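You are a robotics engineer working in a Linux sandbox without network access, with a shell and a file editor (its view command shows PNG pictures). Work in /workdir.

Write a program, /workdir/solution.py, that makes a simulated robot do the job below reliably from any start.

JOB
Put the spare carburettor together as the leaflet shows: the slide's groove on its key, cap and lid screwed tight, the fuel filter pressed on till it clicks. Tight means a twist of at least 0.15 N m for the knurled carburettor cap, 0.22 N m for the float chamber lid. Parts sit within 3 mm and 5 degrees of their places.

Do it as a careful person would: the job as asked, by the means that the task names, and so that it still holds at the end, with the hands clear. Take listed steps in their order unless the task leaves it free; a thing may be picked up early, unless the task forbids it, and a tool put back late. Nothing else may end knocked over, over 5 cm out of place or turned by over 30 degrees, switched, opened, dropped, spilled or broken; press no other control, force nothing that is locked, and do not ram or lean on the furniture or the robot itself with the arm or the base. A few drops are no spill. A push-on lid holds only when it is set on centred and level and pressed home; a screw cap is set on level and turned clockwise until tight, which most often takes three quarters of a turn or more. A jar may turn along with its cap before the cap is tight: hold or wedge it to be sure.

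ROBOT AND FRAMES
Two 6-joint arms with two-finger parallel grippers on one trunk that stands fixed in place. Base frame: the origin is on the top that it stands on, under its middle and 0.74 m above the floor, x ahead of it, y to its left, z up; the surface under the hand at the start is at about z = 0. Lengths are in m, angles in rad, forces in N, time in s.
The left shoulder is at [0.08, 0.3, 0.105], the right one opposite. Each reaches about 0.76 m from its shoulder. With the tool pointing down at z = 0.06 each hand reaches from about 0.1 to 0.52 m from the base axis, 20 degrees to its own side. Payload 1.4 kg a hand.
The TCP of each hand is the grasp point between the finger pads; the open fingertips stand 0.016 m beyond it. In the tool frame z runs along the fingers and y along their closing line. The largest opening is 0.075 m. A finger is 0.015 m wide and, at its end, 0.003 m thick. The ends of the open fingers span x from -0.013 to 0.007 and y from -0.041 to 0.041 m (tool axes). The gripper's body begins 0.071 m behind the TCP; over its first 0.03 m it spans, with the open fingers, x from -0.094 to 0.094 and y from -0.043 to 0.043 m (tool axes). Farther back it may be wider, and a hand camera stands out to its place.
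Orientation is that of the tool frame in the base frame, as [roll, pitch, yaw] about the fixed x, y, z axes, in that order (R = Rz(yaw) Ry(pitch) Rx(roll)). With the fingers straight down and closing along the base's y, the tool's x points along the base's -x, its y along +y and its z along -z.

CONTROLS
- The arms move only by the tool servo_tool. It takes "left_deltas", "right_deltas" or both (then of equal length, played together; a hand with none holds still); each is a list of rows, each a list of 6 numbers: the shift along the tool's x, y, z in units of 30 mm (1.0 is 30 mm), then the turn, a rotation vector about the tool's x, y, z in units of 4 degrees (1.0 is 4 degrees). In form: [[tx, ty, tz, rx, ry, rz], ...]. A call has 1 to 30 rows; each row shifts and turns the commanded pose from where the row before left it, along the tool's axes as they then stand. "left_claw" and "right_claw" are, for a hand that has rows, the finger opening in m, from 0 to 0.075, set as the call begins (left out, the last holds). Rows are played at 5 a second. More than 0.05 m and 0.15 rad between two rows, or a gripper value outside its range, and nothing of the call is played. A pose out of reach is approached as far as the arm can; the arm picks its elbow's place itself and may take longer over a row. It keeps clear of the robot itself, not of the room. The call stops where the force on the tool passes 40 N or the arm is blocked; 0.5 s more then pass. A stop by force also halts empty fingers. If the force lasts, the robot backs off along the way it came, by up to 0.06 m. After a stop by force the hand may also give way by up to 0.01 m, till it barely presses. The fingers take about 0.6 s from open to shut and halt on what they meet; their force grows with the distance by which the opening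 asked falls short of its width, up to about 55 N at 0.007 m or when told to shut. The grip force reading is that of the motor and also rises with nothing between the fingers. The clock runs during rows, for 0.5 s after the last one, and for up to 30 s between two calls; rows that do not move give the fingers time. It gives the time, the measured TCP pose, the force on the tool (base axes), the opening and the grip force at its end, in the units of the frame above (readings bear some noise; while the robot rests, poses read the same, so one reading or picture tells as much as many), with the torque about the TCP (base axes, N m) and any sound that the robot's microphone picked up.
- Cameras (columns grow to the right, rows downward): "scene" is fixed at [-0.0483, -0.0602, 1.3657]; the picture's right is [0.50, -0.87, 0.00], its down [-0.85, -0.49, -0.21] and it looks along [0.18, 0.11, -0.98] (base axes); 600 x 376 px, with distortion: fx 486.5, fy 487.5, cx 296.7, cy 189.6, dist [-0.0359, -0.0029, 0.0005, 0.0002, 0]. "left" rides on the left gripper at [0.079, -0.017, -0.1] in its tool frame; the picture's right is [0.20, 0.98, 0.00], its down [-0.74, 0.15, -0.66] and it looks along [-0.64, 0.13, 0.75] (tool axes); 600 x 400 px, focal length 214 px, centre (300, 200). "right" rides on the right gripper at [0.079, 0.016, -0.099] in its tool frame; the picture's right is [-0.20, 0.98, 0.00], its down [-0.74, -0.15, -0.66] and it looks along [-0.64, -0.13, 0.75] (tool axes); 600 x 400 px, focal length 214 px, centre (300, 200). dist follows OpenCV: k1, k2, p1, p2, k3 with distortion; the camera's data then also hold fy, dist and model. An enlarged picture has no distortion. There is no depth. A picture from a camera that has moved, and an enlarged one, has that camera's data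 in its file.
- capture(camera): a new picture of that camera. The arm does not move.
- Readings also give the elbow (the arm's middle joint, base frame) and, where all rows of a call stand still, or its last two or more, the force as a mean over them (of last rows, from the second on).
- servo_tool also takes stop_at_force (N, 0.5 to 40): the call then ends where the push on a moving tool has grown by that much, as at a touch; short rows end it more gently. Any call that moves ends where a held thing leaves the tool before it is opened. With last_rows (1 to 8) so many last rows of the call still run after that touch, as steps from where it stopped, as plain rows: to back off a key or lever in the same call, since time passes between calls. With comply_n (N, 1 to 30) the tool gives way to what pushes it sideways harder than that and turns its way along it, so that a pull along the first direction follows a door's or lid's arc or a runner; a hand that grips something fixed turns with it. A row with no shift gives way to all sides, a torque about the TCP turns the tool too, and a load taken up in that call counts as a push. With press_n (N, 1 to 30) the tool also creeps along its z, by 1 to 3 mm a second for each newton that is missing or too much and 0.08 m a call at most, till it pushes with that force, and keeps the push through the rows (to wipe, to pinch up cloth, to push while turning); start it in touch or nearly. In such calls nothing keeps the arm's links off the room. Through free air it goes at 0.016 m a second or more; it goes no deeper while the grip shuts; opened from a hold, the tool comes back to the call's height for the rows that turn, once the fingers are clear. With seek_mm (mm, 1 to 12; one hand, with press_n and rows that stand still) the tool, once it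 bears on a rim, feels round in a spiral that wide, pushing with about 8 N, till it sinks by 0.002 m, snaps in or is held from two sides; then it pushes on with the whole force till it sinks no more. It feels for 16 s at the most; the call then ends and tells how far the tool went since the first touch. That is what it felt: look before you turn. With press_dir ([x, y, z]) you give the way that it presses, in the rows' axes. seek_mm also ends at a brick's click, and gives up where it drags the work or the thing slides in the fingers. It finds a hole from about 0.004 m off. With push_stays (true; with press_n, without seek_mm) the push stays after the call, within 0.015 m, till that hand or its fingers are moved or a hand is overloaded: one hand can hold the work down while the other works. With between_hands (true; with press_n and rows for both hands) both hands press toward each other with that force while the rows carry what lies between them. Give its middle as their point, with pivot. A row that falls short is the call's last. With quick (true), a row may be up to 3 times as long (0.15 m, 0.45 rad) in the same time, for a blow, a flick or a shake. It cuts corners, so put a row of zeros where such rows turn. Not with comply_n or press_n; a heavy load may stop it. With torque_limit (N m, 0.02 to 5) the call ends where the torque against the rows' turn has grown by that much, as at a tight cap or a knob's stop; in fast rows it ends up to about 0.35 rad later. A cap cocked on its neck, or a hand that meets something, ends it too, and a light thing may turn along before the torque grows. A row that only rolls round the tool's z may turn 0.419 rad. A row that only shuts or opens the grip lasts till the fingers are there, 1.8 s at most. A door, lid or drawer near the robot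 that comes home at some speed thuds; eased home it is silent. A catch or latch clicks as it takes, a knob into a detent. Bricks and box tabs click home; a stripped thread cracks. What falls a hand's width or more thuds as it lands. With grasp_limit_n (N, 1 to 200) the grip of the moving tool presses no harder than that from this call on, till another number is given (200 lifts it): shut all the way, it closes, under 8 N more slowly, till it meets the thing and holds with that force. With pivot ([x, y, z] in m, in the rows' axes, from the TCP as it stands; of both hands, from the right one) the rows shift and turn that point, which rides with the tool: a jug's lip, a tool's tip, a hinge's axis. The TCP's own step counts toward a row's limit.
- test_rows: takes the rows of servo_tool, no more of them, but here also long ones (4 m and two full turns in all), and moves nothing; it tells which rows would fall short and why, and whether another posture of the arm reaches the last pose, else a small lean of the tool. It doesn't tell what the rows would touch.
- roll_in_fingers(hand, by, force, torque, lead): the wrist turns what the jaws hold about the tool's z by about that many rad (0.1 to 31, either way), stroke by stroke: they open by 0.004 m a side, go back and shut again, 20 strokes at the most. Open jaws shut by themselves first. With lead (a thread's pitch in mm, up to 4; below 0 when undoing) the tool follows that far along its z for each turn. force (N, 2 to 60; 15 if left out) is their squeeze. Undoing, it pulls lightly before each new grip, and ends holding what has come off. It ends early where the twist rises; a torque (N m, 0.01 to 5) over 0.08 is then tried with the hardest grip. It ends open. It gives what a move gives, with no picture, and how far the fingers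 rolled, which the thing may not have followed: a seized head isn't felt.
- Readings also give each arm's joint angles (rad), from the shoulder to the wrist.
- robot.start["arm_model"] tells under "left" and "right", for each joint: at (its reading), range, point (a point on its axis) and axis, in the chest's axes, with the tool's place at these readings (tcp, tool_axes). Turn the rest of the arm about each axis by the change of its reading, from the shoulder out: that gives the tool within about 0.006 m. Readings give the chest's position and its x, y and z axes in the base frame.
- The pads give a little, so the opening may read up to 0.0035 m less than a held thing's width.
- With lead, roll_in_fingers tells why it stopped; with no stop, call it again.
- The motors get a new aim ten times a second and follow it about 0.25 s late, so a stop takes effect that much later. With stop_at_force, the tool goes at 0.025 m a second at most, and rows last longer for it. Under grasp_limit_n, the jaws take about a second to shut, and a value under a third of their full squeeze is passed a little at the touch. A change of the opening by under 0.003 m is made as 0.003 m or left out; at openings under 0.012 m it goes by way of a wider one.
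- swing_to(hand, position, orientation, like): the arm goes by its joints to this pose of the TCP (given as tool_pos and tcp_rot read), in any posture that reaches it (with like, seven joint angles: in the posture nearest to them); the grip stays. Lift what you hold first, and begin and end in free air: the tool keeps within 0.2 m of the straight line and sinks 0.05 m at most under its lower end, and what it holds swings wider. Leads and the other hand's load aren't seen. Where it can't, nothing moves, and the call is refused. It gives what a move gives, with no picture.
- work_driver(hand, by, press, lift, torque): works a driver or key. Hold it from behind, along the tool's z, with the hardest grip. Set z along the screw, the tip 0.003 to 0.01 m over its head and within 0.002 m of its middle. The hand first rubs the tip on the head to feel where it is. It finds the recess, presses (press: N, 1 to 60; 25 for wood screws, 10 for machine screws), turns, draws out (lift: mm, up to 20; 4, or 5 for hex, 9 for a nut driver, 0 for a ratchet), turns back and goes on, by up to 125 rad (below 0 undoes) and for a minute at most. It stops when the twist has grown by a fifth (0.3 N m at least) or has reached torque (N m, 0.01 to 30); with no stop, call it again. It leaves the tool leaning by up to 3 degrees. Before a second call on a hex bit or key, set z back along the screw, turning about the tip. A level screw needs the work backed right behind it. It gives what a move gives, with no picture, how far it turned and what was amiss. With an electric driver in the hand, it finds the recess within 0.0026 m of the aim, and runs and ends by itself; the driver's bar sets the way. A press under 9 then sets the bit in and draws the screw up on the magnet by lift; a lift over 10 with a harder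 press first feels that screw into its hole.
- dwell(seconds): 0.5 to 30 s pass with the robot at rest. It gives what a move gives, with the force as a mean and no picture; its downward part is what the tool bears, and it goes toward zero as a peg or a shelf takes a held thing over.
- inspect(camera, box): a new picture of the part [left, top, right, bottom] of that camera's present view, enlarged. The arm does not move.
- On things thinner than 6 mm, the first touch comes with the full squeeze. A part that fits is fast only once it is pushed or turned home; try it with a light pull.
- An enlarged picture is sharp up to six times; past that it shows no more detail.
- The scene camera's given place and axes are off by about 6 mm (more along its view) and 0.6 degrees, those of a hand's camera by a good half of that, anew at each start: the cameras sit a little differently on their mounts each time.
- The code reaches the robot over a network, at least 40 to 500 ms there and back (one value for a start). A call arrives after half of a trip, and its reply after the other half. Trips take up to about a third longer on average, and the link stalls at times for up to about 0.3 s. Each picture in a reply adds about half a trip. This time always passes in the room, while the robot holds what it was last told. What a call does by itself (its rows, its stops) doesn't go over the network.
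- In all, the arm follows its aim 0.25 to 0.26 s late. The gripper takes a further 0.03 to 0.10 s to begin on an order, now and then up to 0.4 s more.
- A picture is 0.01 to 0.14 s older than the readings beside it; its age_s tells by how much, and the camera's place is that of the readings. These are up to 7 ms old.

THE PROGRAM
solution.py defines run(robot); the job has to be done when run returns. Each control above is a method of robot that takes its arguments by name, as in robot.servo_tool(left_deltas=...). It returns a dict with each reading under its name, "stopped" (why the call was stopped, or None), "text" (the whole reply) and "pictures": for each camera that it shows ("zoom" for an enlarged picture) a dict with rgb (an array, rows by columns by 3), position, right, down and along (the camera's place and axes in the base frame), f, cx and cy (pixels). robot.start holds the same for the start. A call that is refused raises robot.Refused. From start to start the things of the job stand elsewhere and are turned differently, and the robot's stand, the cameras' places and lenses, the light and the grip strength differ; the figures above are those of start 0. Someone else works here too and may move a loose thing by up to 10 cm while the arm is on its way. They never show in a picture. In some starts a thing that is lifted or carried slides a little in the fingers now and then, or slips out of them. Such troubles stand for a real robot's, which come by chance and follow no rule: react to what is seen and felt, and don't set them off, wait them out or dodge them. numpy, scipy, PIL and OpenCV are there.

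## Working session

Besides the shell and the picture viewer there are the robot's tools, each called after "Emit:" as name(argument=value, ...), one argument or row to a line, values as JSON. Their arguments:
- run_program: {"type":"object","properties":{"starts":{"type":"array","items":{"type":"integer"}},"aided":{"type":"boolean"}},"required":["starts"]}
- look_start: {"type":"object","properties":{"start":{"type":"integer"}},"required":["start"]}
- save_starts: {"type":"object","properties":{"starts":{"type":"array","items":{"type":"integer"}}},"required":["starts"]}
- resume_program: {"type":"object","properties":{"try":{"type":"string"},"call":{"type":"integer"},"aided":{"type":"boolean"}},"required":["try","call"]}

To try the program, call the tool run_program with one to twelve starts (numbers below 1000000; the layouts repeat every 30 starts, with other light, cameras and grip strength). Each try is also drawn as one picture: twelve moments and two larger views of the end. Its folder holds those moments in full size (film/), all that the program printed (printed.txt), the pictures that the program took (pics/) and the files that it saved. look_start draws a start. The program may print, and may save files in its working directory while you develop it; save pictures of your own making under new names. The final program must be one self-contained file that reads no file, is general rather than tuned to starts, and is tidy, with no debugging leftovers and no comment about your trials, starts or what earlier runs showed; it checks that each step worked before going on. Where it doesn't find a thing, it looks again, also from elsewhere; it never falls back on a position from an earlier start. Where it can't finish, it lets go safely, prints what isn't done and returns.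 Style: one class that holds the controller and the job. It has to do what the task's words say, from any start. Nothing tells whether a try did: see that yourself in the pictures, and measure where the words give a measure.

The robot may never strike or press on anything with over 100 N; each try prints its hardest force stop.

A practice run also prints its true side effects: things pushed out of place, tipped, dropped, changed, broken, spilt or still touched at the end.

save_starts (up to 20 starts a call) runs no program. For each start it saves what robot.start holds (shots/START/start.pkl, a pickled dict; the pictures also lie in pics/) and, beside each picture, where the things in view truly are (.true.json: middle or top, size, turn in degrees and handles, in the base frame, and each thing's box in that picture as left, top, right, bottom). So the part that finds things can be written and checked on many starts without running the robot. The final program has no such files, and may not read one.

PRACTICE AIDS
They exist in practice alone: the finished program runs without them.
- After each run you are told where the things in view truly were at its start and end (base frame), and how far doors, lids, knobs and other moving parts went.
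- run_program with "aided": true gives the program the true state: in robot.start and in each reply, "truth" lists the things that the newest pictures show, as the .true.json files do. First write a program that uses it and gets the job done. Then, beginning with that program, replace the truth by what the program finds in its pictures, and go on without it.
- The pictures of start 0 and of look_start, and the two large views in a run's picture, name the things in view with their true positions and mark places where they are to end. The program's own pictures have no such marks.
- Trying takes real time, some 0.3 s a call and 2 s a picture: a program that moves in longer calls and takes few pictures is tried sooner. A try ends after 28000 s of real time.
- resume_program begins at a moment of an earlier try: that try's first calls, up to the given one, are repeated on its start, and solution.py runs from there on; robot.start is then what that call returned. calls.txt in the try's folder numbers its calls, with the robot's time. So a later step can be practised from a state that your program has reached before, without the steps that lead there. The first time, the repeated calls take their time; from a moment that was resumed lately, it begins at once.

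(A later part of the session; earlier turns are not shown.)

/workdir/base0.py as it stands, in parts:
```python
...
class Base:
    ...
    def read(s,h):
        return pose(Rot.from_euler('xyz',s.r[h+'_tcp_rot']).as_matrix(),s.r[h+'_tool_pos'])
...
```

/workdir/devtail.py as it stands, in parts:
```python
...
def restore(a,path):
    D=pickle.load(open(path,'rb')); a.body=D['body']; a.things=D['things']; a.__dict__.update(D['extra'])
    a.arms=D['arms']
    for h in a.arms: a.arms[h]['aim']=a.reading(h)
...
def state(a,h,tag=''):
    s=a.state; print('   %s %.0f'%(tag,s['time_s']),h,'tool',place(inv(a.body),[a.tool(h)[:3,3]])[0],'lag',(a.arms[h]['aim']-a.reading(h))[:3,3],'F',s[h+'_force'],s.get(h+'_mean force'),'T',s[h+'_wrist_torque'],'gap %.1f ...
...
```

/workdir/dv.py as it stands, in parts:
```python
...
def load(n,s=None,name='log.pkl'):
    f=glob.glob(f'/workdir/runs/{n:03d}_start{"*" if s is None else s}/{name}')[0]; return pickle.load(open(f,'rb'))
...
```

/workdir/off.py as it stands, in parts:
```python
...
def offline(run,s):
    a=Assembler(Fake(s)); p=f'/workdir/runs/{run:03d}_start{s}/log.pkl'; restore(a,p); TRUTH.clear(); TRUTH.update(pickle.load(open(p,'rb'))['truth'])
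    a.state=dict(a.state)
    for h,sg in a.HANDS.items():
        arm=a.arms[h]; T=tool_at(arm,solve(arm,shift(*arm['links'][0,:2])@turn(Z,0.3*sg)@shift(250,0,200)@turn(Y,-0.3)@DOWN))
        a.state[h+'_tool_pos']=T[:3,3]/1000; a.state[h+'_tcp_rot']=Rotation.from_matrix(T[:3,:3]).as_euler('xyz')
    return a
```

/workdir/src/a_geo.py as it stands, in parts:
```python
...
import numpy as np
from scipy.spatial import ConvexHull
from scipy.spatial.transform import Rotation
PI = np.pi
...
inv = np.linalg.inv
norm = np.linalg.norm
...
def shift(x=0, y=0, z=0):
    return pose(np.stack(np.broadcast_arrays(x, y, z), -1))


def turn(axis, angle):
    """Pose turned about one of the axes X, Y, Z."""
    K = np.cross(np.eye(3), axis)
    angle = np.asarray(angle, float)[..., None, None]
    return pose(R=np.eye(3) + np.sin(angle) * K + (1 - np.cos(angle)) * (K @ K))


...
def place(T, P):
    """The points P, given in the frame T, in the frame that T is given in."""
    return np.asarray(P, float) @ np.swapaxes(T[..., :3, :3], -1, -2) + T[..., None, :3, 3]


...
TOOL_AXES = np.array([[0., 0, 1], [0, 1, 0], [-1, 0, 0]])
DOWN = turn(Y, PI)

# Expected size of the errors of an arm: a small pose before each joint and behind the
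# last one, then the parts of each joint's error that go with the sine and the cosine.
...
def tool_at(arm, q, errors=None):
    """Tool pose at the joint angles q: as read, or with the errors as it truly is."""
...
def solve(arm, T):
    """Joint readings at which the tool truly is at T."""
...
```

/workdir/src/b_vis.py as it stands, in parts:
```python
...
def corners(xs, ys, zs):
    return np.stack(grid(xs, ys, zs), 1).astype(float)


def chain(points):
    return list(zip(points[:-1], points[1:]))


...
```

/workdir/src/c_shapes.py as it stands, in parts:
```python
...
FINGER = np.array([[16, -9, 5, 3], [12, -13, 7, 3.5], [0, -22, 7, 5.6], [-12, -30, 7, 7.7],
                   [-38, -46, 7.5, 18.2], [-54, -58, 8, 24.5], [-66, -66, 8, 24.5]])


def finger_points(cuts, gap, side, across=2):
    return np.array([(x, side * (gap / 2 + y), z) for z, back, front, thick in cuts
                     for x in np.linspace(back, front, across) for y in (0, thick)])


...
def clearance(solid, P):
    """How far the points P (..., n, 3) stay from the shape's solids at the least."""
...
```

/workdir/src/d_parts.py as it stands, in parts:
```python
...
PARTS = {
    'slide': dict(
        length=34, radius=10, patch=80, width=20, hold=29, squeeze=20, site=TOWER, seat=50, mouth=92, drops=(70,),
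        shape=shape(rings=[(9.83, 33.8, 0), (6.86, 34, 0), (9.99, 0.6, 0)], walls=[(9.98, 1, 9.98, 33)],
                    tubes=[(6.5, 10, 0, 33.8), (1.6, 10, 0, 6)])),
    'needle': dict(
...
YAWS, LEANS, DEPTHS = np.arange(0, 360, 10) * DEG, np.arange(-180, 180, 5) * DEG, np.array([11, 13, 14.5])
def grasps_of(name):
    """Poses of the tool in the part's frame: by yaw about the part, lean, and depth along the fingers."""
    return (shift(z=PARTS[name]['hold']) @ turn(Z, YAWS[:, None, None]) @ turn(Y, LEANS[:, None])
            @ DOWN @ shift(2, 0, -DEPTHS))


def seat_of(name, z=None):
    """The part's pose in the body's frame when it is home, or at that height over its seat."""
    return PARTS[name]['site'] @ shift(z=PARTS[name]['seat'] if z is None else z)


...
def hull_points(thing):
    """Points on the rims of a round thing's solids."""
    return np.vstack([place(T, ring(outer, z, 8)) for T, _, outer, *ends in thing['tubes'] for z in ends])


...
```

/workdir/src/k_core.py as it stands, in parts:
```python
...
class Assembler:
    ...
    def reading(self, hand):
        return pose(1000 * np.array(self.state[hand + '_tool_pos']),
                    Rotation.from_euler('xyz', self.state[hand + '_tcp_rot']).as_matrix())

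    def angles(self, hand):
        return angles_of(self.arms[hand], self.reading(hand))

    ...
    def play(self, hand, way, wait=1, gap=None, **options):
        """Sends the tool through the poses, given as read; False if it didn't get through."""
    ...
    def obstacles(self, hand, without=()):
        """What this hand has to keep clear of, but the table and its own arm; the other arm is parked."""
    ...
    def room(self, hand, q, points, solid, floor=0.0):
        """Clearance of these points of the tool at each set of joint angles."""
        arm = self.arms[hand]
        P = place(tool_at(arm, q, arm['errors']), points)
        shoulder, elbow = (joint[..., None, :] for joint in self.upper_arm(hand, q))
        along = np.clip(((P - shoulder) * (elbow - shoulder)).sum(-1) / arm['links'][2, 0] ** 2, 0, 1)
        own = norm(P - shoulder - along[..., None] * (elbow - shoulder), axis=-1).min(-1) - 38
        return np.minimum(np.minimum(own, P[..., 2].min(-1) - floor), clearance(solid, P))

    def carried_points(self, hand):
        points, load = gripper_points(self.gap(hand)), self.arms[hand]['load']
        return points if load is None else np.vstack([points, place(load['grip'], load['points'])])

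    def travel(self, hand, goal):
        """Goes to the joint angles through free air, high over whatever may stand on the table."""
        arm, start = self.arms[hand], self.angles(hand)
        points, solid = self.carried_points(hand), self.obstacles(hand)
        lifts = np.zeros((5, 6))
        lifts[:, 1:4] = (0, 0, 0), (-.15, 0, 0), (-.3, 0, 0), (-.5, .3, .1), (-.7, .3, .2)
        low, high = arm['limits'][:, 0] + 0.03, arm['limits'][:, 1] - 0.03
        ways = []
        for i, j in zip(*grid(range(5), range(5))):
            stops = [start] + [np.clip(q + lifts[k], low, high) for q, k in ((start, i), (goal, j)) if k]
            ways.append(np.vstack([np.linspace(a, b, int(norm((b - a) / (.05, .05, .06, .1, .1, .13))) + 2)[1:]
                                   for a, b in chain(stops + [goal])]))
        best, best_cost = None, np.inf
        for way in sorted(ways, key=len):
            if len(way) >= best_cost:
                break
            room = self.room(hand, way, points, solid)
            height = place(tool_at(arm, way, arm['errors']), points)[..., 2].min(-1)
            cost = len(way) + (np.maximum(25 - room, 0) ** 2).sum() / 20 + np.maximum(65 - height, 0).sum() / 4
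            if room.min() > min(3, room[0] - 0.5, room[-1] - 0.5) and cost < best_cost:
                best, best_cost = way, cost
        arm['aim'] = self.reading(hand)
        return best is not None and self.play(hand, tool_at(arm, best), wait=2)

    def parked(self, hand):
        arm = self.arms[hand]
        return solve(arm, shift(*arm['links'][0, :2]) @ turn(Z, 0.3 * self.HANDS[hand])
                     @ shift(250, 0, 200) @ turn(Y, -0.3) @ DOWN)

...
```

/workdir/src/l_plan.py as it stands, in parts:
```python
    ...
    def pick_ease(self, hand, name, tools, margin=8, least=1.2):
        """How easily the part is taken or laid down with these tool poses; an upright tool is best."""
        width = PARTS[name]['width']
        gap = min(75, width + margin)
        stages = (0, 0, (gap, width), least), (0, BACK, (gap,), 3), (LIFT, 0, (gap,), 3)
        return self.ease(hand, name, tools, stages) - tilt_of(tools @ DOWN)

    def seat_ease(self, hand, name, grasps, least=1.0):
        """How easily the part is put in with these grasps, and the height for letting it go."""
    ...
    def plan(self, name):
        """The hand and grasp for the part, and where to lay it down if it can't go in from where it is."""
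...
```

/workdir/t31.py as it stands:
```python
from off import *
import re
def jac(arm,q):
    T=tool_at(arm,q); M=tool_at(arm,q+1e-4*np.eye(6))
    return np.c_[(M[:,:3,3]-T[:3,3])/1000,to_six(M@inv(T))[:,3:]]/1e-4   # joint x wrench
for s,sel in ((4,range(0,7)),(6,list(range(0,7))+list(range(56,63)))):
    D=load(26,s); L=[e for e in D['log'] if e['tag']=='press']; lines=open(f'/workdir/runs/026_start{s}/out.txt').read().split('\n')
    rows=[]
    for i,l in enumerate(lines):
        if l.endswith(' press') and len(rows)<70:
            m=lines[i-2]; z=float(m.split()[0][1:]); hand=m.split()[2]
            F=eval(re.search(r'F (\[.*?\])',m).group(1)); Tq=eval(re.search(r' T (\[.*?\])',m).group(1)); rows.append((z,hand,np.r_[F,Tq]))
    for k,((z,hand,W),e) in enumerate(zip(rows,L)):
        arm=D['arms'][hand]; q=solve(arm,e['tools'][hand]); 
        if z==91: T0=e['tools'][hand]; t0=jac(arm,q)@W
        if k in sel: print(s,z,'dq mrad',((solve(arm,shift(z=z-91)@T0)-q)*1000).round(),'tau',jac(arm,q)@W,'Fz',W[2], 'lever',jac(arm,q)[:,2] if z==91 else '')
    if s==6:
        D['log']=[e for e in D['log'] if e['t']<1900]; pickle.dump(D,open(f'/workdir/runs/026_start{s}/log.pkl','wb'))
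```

```bash
cd /workdir; for s in 4 6 7; do echo S$s; awk '/======= lid/{on=1} /======= filter/{on=0} on' runs/026_start$s/out.txt | grep -E "tighten|stroke |CHECK|TRUE (cap|lid)|strokes|turned" | sed -E 's/tool \[[^]]*\] lag \[[^]]*\] F \[[^]]*\] (None|\[[^]]*\])//' | cut -c1-100 | tail -n +10| awk 'NR>0' | tail -32 | paste - - | cut -c1-200; done; grep -n -i -E "twist|tight|N m" runs/026_start4/printed.txt | head; tail -c 1500 runs/026_start4/calls.txt
```

```text
S4
   stroke 957 left  T [-0.27, -0.12, 0.01] gap 49.7 55.1 []	  958 #506 turned 896.70 63.51 False
   stroke 976 left  T [0.29, 0.06, 0.24] gap 49.7 54.6 []	  978 #514 turned 1075.73 63.30 False
   stroke 991 left  T [0.59, 0.12, -0.35] gap 49.7 54.8 []	   tighten 992 left  T [-0.24, -0.19, 0.16] gap 49.7 54.7 []
  994 #523 turned 1082.69 63.30 False	   stroke 1002 left  T [0.44, 0.16, -0.39] gap 49.7 54.5 []
   tighten 1004 left  T [-0.12, 0.07, 0.12] gap 49.7 54.9 []	 1005 #532 turned 1085.49 63.30 False
   stroke 1012 left  T [0.57, 0.1, -0.38] gap 49.7 54.4 []	   tighten 1014 left  T [-0.37, -0.15, 0.17] gap 49.7 54.2 []
 1015 #540 turned 1087.22 63.30 False	   stroke 1024 left  T [0.42, 0.13, -0.26] gap 49.7 55.0 []
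   tighten 1025 left  T [0.29, 0.14, 0.22] gap 49.7 55.1 []	 1027 #549 turned 1088.66 63.30 False
   stroke 1032 left  T [0.39, 0.13, -0.18] gap 49.7 55.0 []	   tighten 1034 left  T [-0.45, -0.16, 0.37] gap 49.7 54.2 []
   tighten 1035 left  T [-0.49, -0.03, 0.73] gap 49.7 54.6 []	 1037 #557 turned 1089.35 63.30 True
   TRUE lid [  0. -32.  76.] yaw 119.0 tilt 0 [0.063, 0.089] {}	CHECKPOINT lid 561
S6
   stroke 1242 right  T [0.06, -0.07, 0.03] gap 49.7 58.0 []	 1244 #622 turned 372.50 64.97 False
   stroke 1258 right  T [0.0, 0.06, 0.11] gap 49.4 57.9 []	 1260 #630 turned 447.10 64.76 False
   stroke 1274 right  T [-0.17, 0.33, 0.06] gap 49.7 58.2 []	 1276 #638 turned 521.93 64.55 False
   stroke 1289 right  T [0.05, -0.09, 0.04] gap 49.3 57.1 []	 1291 #646 turned 596.43 64.34 False
   stroke 1305 right  T [-0.36, 0.48, 0.09] gap 49.8 58.5 []	 1307 #654 turned 671.44 64.13 False
   stroke 1321 right  T [0.24, -0.28, 0.0] gap 49.1 57.8 []	 1323 #662 turned 745.81 63.93 False
   stroke 1337 right  T [0.22, -0.38, -0.01] gap 49.7 58.0 []	 1338 #670 turned 819.61 63.72 False
   stroke 1352 right  T [-0.19, 0.29, 0.07] gap 49.5 58.0 []	 1355 #678 turned 894.45 63.52 False
   stroke 1368 right  T [-0.31, 0.32, 0.05] gap 49.8 58.1 []	 1370 #686 turned 969.36 63.31 False
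   stroke 1384 right  T [-0.34, 0.41, 0.02] gap 49.1 57.5 []	 1386 #694 turned 1044.50 63.30 False
   stroke 1399 right  T [0.54, -0.29, -0.26] gap 49.8 57.7 []	   tighten 1401 right  T [-0.52, 0.22, 0.35] gap 49.8 57.7 []
   tighten 1402 right  T [-0.45, 0.11, 0.54] gap 49.8 57.8 []	 1404 #704 turned 1080.83 63.30 True
   TRUE lid [  0. -32.  77.] yaw -115.0 tilt 0 [0.063, 0.09] {}	CHECKPOINT lid 708
S7
   tighten 2860 right  T [-0.28, 0.06, 0.11] gap 49.0 48.2 []	 2862 #2171 turned 1764.61 63.30 False
   stroke 2870 right  T [0.27, -0.01, -0.28] gap 49.0 48.8 []	   tighten 2871 right  T [0.05, 0.02, 0.15] gap 49.0 49.0 []
 2872 #2180 turned 1768.29 63.30 False	   stroke 2879 right  T [0.4, 0.01, -0.41] gap 49.0 49.2 []
   tighten 2880 right  T [-0.04, 0.06, 0.08] gap 49.0 49.0 []	 2882 #2188 turned 1772.15 63.30 False
   stroke 2890 right  T [0.41, -0.01, -0.33] gap 49.0 49.2 []	   tighten 2891 right  T [-0.11, 0.06, 0.13] gap 49.0 48.2 []
 2892 #2197 turned 1775.60 63.30 False	   stroke 2900 right  T [0.27, -0.07, -0.49] gap 49.0 49.4 []
   tighten 2901 right  T [-0.17, 0.1, 0.15] gap 49.0 48.9 []	 2903 #2206 turned 1779.57 63.30 False
   stroke 2911 right  T [0.31, -0.05, -0.31] gap 49.0 48.1 []	   tighten 2912 right  T [-0.16, -0.02, 0.16] gap 49.0 48.0 []
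 2913 #2215 turned 1783.26 63.30 False	   stroke 2920 right  T [0.39, -0.02, -0.32] gap 49.0 48.5 []
   tighten 2921 right  T [0.11, -0.03, 0.08] gap 49.0 48.7 []	 2923 #2223 turned 1787.23 63.30 False
   stroke 2929 right  T [0.13, -0.04, -0.32] gap 49.0 48.5 []	   tighten 2930 right  T [-0.08, 0.02, 0.09] gap 49.0 48.1 []
 2932 #2231 turned 1790.40 63.30 False	   stroke 2938 right  T [0.19, -0.08, -0.27] gap 49.0 48.9 []
   tighten 2939 right  T [-0.12, 0.01, 0.12] gap 49.0 49.0 []	 2941 #2239 turned 1793.86 63.30 False
   stroke 2948 right  T [0.04, -0.04, -0.26] gap 49.0 48.5 []	   tighten 2949 right  T [-0.41, -0.07, 0.17] gap 49.0 48.4 []
 2951 #2247 turned 1797.54 63.30 False	   stroke 2958 right  T [0.36, -0.06, -0.3] gap 49.0 48.3 []
   tighten 2959 right  T [-0.19, 0.04, 0.23] gap 49.0 47.9 []	 2961 #2256 turned 1801.28 63.30 False
ervo_tool
5237 6111.8 s servo_tool
5238 6111.9 s inspect
5239 6113.3 s servo_tool
5240 6114.5 s servo_tool
5241 6114.7 s inspect
5242 6116.0 s servo_tool
5243 6117.3 s servo_tool
5244 6117.4 s inspect
5245 6118.8 s servo_tool
5246 6120.0 s servo_tool
5247 6120.2 s inspect
5248 6121.5 s servo_tool
5249 6122.8 s servo_tool
5250 6122.9 s inspect
5251 6124.2 s servo_tool
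5252 6125.3 s servo_tool
5253 6125.5 s inspect
5254 6128.2 s servo_tool
5255 6128.3 s inspect
5256 6128.8 s inspect
5257 6131.3 s servo_tool
5258 6132.5 s servo_tool
5259 6133.8 s servo_tool
5260 6133.9 s inspect
5261 6134.4 s inspect
5262 6136.8 s servo_tool
5263 6138.1 s servo_tool
5264 6139.3 s servo_tool
5265 6140.6 s servo_tool
5266 6140.7 s inspect
5267 6142.1 s servo_tool
5268 6143.3 s servo_tool
5269 6143.5 s inspect
5270 6144.8 s servo_tool
5271 6146.1 s servo_tool
5272 6146.2 s inspect
5273 6147.6 s servo_tool
5274 6148.9 s servo_tool
5275 6149.0 s inspect
5276 6150.4 s servo_tool
5277 6151.6 s servo_tool
5278 6151.8 s inspect
5279 6153.1 s servo_tool
5280 6154.4 s servo_tool
5281 6154.5 s inspect
5282 6155.9 s servo_tool
5283 6157.1 s servo_tool
5284 6157.3 s inspect
5285 6158.7 s servo_tool
5286 6159.7 s servo_tool
5287 6159.9 s inspect
5288 6162.5 s servo_tool
5289 6169.3 s servo_tool
5290 6172.1 s servo_tool
5291 6172.3 s inspect
5292 6175.5 s servo_tool
5293 6176.7 s servo_tool
5294 6177.9 s servo_tool
5295 6179.8 s servo_tool
5296 6181.4 s servo_tool
5297 6183.5 s servo_tool
5298 6183.6 s inspect
```

```bash
cd /workdir; sed -i '/^    if s==6:/,$d' t31.py; python3 t31.py 2>&1 | cut -c1-200; cat off.py dv.py
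```

```text
4 91.0 dq mrad [0. 0. 0. 0. 0. 0.] tau [ 0.79 -0.54 -0.09  0.12  0.33 -0.03] Fz 1.5 lever [ 0.   -0.35 -0.23 -0.01  0.17 -0.  ]
4 88.0 dq mrad [-2.  3. -2. -3. -3. -1.] tau [-0.82 -1.16 -0.85 -0.04  0.36  0.02] Fz 3.4 lever 
4 85.0 dq mrad [  0.   5.   0.  -8. -10.   1.] tau [-0.31 -0.88 -0.5   0.08  0.32  0.08] Fz 2.7 lever 
4 82.0 dq mrad [  2.   7.  -1.  -9. -21.  -0.] tau [-0.53 -1.37 -0.88  0.04  0.52  0.04] Fz 4.1 lever 
4 79.0 dq mrad [  3.   5.   2. -15. -33.   4.] tau [-0.62 -1.74 -0.95  0.13  0.68  0.06] Fz 5.2 lever 
4 76.0 dq mrad [  4.   9.  -2. -11. -42.   2.] tau [-1.23 -1.57 -0.92  0.08  0.6   0.05] Fz 4.7 lever 
4 73.0 dq mrad [  6.   6.   0. -17. -56.   8.] tau [-1.46 -2.22 -1.27  0.14  0.94  0.08] Fz 6.7 lever 
6 91.0 dq mrad [0. 0. 0. 0. 0. 0.] tau [ 0.49 -0.26 -0.66 -0.31  0.03  0.03] Fz 1.0 lever [ 0.   -0.32 -0.32 -0.08 -0.11  0.  ]
6 88.0 dq mrad [-0.  0.  3. -2. -0.  1.] tau [-0.18 -0.32  0.07  0.19 -0.21 -0.06] Fz 0.9 lever 
6 85.0 dq mrad [  1.   2.   7. -11.   1.  -0.] tau [ 0.34 -1.28 -1.33 -0.27 -0.28 -0.05] Fz 4.3 lever 
6 82.0 dq mrad [ 1.  7.  4. -8.  0.  3.] tau [ 1.16 -1.52 -1.6  -0.34 -0.03 -0.04] Fz 5.1 lever 
6 79.0 dq mrad [-2. 12.  1. -4. 10.  0.] tau [ 1.37 -2.27 -2.02 -0.31 -0.28 -0.06] Fz 7.4 lever 
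6 76.0 dq mrad [-4. 14.  2. -4. 21. -0.] tau [ 1.44 -2.84 -1.96 -0.06 -0.54 -0.12] Fz 9.0 lever 
6 73.0 dq mrad [-2. 16.  1.  7. 30.  7.] tau [ 1.5  -2.96 -2.29 -0.24 -0.57 -0.09] Fz 9.4 lever 
6 91.0 dq mrad [0. 0. 0. 0. 0. 0.] tau [-0.37 -0.25  0.09 -0.05 -0.18 -0.04] Fz 0.7 lever [ 0.   -0.3  -0.24 -0.1   0.02  0.  ]
6 88.0 dq mrad [ 0. -0.  3. -6.  1. -1.] tau [-0.32 -0.33 -0.16 -0.07 -0.02 -0.06] Fz 1.2 lever 
6 85.0 dq mrad [-0. -2.  5. 10.  8.  5.] tau [-0.36 -0.9  -0.37 -0.19 -0.1  -0.13] Fz 3.2 lever 
6 82.0 dq mrad [ 1.  6.  4. 12.  8.  2.] tau [-0.11 -1.62 -0.85 -0.43 -0.11 -0.1 ] Fz 5.5 lever 
6 79.0 dq mrad [ 2. -6.  2. 69. 10. 38.] tau [-0.21 -2.05 -0.71 -0.5  -0.23 -0.19] Fz 7.0 lever 
6 76.0 dq mrad [ 1. -6.  4. 90. 16. 44.] tau [-0.09 -2.94 -0.98 -0.74 -0.27 -0.23] Fz 9.9 lever 
6 73.0 dq mrad [ 1. -3.  4. 99. 17. 50.] tau [-0.49 -3.98 -1.23 -0.92 -0.44 -0.45] Fz 13.9 lever 
# offline Assembler from a saved log
from dv import *
exec(compile(''.join(open(f).read() for f in sorted(glob.glob('/workdir/src/[i-z]_*.py'))),'k','exec'))
exec(open('/workdir/devtail.py').read())
class Fake:
    def __init__(s,n): s.start=pickle.load(open(f'/workdir/shots/{n}/start.pkl','rb'))
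def offline(run,s):
    a=Assembler(Fake(s)); p=f'/workdir/runs/{run:03d}_start{s}/log.pkl'; restore(a,p); TRUTH.clear(); TRUTH.update(pickle.load(open(p,'rb'))['truth'])
    a.state=dict(a.state)
    for h,sg in a.HANDS.items():
        arm=a.arms[h]; T=tool_at(arm,solve(arm,shift(*arm['links'][0,:2])@turn(Z,0.3*sg)@shift(250,0,200)@turn(Y,-0.3)@DOWN))
        a.state[h+'_tool_pos']=T[:3,3]/1000; a.state[h+'_tcp_rot']=Rotation.from_matrix(T[:3,:3]).as_euler('xyz')
    return a
# offline helpers
import pickle,glob,os,sys,json,time
for f in sorted(glob.glob('/workdir/src/[a-h]_*.py')): exec(compile(open(f).read(),f,'exec'))
np.set_printoptions(precision=2,suppress=True,linewidth=200)
def load(n,s=None,name='log.pkl'):
    f=glob.glob(f'/workdir/runs/{n:03d}_start{"*" if s is None else s}/{name}')[0]; return pickle.load(open(f,'rb'))
def cam_of(p): return from_six(to_six(pose(1000*np.array(p['position']),np.array([p['right'],p['down'],p['along']]).T)))
def read_of(r,h): return pose(1000*np.array(r[h+'_tool_pos']),Rotation.from_euler('xyz',r[h+'_tcp_rot']).as_matrix())
def tile(ims,out='/workdir/v/a.png',cols=3,scale=1):
    ims=[(np.clip(i,0,1)*255).astype(np.uint8) if i.dtype!=np.uint8 else i for i in ims]
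    ims=[np.dstack([i]*3) if i.ndim==2 else i for i in ims]
    if scale!=1: ims=[cv2.resize(i,None,fx=scale,fy=scale,interpolation=cv2.INTER_AREA if scale<1 else cv2.INTER_CUBIC) for i in ims]
    h=max(i.shape[0] for i in ims);w=max(i.shape[1] for i in ims);rows=-(-len(ims)//cols)
    M=np.zeros((h*rows,w*cols,3),np.uint8)
    for k,i in enumerate(ims): M[k//cols*h:k//cols*h+i.shape[0],k%cols*w:k%cols*w+i.shape[1]]=i
    cv2.imwrite(out,M[:,:,::-1])
def im8(view,gain=1): return (np.clip(view['rgb']*gain,0,1)*255).astype(np.uint8)
def dots(im,uv,col=(0,255,0),r=0):
    for u,v in uv:
        if abs(u)<1e4 and abs(v)<1e4:
            if r==0:
                if 0<=round(v)<im.shape[0] and 0<=round(u)<im.shape[1]: im[round(v),round(u)]=col
            else: cv2.circle(im,(int(round(u*8)),int(round(v*8))),int(r*8),col,-1,cv2.LINE_AA,3)
    return im
def draw(view,thing,T,im=None,col=(0,255,0),sp=1.0,r=0,gain=1):
    return dots(im8(view,gain) if im is None else im,edges_in(view,thing,T,sp)[1],col,r)
def text(im,s,y=14): cv2.putText(im,s,(3,y),0,0.5,(255,255,0),1,cv2.LINE_AA); return im
def bundle(g,free,obs,poses,sigmas,leeway=(20,20,20,.3,.3,.3),sp=1.0,gl=3.0,verbose=True):
    """obs: (fn(g)->shape, view, pose index)"""
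    g=dict(g); nf=len(free); n=nf+6*len(poses); start=[T.copy() for T in poses]; g0=np.array([g[f] for f in free])
    stiff=np.r_[np.full(nf,1/gl**2),np.tile(1/np.array(leeway,float)**2,len(poses))]
    from scipy.spatial import cKDTree
    for sg in sigmas:
        A=[];r=[];W=[]
        for fn,view,k in obs:
            T=poses[k]; m=fn(g); P,miss,ch,w=edge_terms(view,m,T,sg,sp)
            if len(P)==0: continue
            a=np.zeros((len(P),n)); eye=place(inv(T),[view['camera'][:3,3]])[0]
            for i,f in enumerate(free):
                m2=dict(fn({**g,f:g[f]+.02}),tubes=[],hulls=[]); Q,D=outline(m2,eye,sp); Q=place(T,Q); D=D@T[:3,:3].T
                j=cKDTree(Q).query(P)[1]; d=Q[j]-P; d-=D[j]*(d*D[j]).sum(1)[:,None]; d[norm(d,axis=1)>0.1]=0
                a[:,i]=(d*ch).sum(1)/.02
            a[:,nf+6*k:nf+6*k+6]=np.c_[ch,np.cross(P-T[:3,3],ch)]
            from scipy import sparse
            A.append(sparse.csr_matrix(a));r.append(miss);W.append(w)
        A=sparse.vstack(A).tocsr();r=np.concatenate(r);W=np.concatenate(W);d=np.zeros(n)
        gone=np.r_[np.array([g[f] for f in free])-g0,np.concatenate([np.r_[T[:3,3]-S[:3,3],to_six(T@inv(S))[3:]] for T,S in zip(poses,start)])]
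        for _ in range(6):
            w=W/(1+4*(r-A@d)**2); H=(A.T@A.multiply(w[:,None])).toarray()+np.diag(stiff); d=np.linalg.solve(H,A.T@(w*r)-stiff*gone)
        for i,f in enumerate(free): g[f]+=d[i]
        for k,T in enumerate(poses):
            e=d[nf+6*k:nf+6*k+6]; poses[k]=pose(T[:3,3]+e[:3],from_six(e)[:3,:3]@T[:3,:3])
    if verbose:
        sd=np.sqrt(np.diag(inv(H)))[:nf]; print('score %.2f'%w.mean(),' '.join('%s=%.2f(%.2f)'%(f,g[f],s) for f,s in zip(free,sd)))
    return g
def unpack(v):
    return make_view(dict(rgb=cv2.imdecode(v['jpg'],1),f=v['f'],cx=v['centre'][0]+.5,cy=v['centre'][1]+.5),v['camera'],v['cover'])
def show(L,cols=4,scale=.6,gain=1.2,out='/workdir/v/a.png',r=1):
    ims=[]
    for e in L:
        v=unpack(e['view']); im=draw(v,e['thing'],e['T'],gain=gain,r=r,sp=1.5) if e['thing'] is not None else im8(v,gain)
        im=cv2.resize(im,None,fx=scale,fy=scale,interpolation=cv2.INTER_AREA)
        ims.append(text(im,'%d %s %s'%(e['t'],e['tag'],' '.join('%.2f'%x for x in e['rest'] if isinstance(x,float)))))
    tile(ims,out,cols)
SHORT=dict(slide='throttle slide',needle='jet needle',spring='slide spring',cap='knurled carburettor cap',float='brass float',washer='red fibre washer',lid='float chamber lid',filter='fuel filter')
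def true_at(e,name):
    t=e['truth'][name]; c=np.array(e['truth']['spare carburettor']['centre'])*[1000,1000,0]
    return place(e['body'],[np.array(t['centre'])*1000-c])[0],t
def closeups(name,run=12):
    out=[]
    for f in sorted(glob.glob(f'/workdir/runs/{run:03d}_start*/log.pkl')):
        s=int(f.split('start')[1].split('/')[0])
        out+=[dict(e,s=s) for e in pickle.load(open(f,'rb'))['log'] if e['tag']==SHORT.get(name,name)]
    return out
```

```bash
cd /workdir; python3 - <<'EOF'
import re
def sub(path, old, new):
    s=open(path).read(); assert s.count(old)==1, (path, s.count(old), old[:60]); open(path,'w').write(s.replace(old,new))
sub('src/a_geo.py','from scipy.spatial import ConvexHull','from scipy.sparse.csgraph import dijkstra\nfrom scipy.spatial import ConvexHull')
sub('src/a_geo.py','DOWN = turn(Y, PI)\n','DOWN = turn(Y, PI)\nSTIFFNESS = np.array([200, 200, 200, 11, 11, 10])  # of the joints, N m a radian\n')
sub('src/c_shapes.py','''def finger_points(cuts''','''WRIST = corners((-100, 30), (-32, 32), (95,))


def finger_points(cuts''')
s=open('src/c_shapes.py').read().replace("[-66, -66, 8, 24.5]])\n\n\nWRIST","[-66, -66, 8, 24.5]])\nWRIST"); open('src/c_shapes.py','w').write(s)
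sub('src/k_core.py','''        """Clearance of these points of the tool at each set of joint angles."""
        arm = self.arms[hand]
        P = place(tool_at(arm, q, arm['errors']), points)
''','''        """Clearance of the arm and of these points of the tool at each set of joint angles."""
        arm = self.arms[hand]
        tool = tool_at(arm, q, arm['errors'])
        P = place(tool, points)
        wrist = place(tool @ inv(arm['tip']) @ turn(X, -q[..., 5]) @ turn(Z, -q[..., 4]), WRIST)
''')
sub('src/k_core.py','''        return np.minimum(np.minimum(own, P[..., 2].min(-1) - floor), clearance(solid, P))
''','''        return np.min([own, P[..., 2].min(-1) - floor, clearance(solid, np.concatenate([P, wrist], -2)),
                       clearance(solid, elbow) - 60], 0)
''')
s=open('src/k_core.py').read()
i=s.index('    def travel('); j=s.index('    def parked(')
s=s[:i]+'''    def route(self, hand, start, goal):
        """Joint angles, row by row, of a way through free air, high over the table; None if there is none."""
        arm, points, solid = self.arms[hand], self.carried_points(hand), self.obstacles(hand)
        stops = []
        for q in (start, goal):
            stops += [q + (0, *lift, 0, 0) for lift in ((-.15, 0, 0), (-.3, 0, 0), (-.5, .3, .1), (-.7, .3, .2))]
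            stops += [solve(arm, move @ tool_at(arm, q, arm['errors'])) for move in shift(z=np.array([25, 60]))]
            stops += [np.r_[q[0], self.parked(hand)[1:5], roll] for roll in (start[5], goal[5])]
        stops = np.vstack([start, goal, np.clip(stops, arm['limits'][:, 0] + 0.03, arm['limits'][:, 1] - 0.03)])
        least = np.full(len(stops), 3.0)
        least[:2] = np.minimum(3, self.room(hand, stops[:2], points, solid) - 0.5)
        costs = np.floor(norm((stops[:, None] - stops) / (.05, .05, .06, .1, .1, .13), axis=2)) + 1
        legs = {}
        while True:
            total, onward = dijkstra(costs.T, indices=1, return_predecessors=True)
            if total[0] == np.inf:
                return None
            path = [0]
            while path[-1] != 1:
                path.append(onward[path[-1]])
            fresh = [leg for leg in chain(path) if leg not in legs]
            if not fresh:
                return np.vstack([legs[leg] for leg in chain(path)])
            for i, j in fresh:
                way = legs[i, j] = np.linspace(stops[i], stops[j], int(costs[i, j]) + 1)[1:]
                room = self.room(hand, way, points, solid)
                height = place(tool_at(arm, way, arm['errors']), points)[..., 2].min(-1)
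                costs[i, j] += (np.maximum(25 - room, 0) ** 2).sum() / 20 + np.maximum(65 - height, 0).sum() / 4
                if room.min() < min(least[i], least[j]):
                    costs[i, j] = np.inf

    def travel(self, hand, goal):
        """Goes to the joint angles through free air; False if the arm doesn't get there."""
        arm = self.arms[hand]
        way = self.route(hand, self.angles(hand), goal)
        if way is None:
            self.debug('NO ROUTE')
        arm['aim'] = self.reading(hand)
        return way is not None and self.play(hand, tool_at(arm, way), wait=2)

'''+s[j:]
open('src/k_core.py','w').write(s)
EOF
cat > t33.py <<'EOF'
from off import *
a=offline(26,7)
D=pickle.load(open('/workdir/runs/026_start7/after_washer.pkl','rb')); restore(a,'/workdir/runs/026_start7/after_washer.pkl')
a.state['right_finger_gap']=0.05
hand,grasp,rest=a.plan('lid'); arm=a.arms[hand]
rng=np.random.default_rng(0)
G=grasps_of('lid')
T=a.things.pop('lid')[0]
for yaw in range(0,36,2):
    g=G[yaw,36,2]; 
    if a.pick_ease(hand,'lid',(T@g)[None])[0]==-np.inf: continue
    q0=solve(arm,shift(z=45)@T@g); arm['load']=dict(name='lid',grip=inv(g),points=hull_points(PARTS['lid']['shape']))
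    spins=turn(Z,YAWS); m,d=a.seat_ease(hand,'lid',spins@g,least=0)
    q1=solve(arm,a.body@seat_of('lid',80.3)@spins[m.argmax()]@g)
    t=time.time(); w=a.route(hand,q0,q1); t=time.time()-t
    print(yaw,q0,q1,None if w is None else (len(w),a.room(hand,w,a.carried_points(hand),a.obstacles(hand)).min().round(1)),'%.2fs'%t)
EOF
python3 t33.py
```

```text
    0 #0 plan lid right [310.   0.] 14.50 0.18 0.23 None
6 [ 0.31 -1.96  2.13  1.43  0.   -0.68] [ 0.56 -1.49  1.6   1.49  0.    1.79] (36, np.float64(10.0)) 0.38s
8 [ 0.37 -2.01  2.15  1.45  0.   -0.97] [ 0.56 -1.49  1.6   1.49  0.    1.79] (39, np.float64(10.0)) 0.46s
10 [ 0.41 -2.07  2.19  1.48  0.   -1.28] [ 0.56 -1.49  1.6   1.49  0.    1.79] (42, np.float64(10.0)) 0.42s
12 [ 0.42 -2.14  2.22  1.52  0.01 -1.62] [ 0.56 -1.49  1.6   1.49  0.    1.79] (45, np.float64(10.0)) 0.25s
24 [-0.17 -2.19  2.24  1.56 -0.01  1.98] [ 0.56 -1.49  1.6   1.49  0.    1.79] (27, np.float64(10.0)) 0.20s
26 [-0.2  -2.12  2.22  1.52 -0.01  1.61] [ 0.56 -1.49  1.6   1.49  0.    1.79] (26, np.float64(10.0)) 0.19s
28 [-0.18 -2.06  2.18  1.48 -0.01  1.28] [ 0.56 -1.49  1.6   1.49  0.    1.79] (25, np.float64(10.0)) 0.20s
30 [-0.14 -2.    2.15  1.45 -0.01  0.97] [ 0.56 -1.49  1.6   1.49  0.    1.79] (24, np.float64(10.0)) 0.19s
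```

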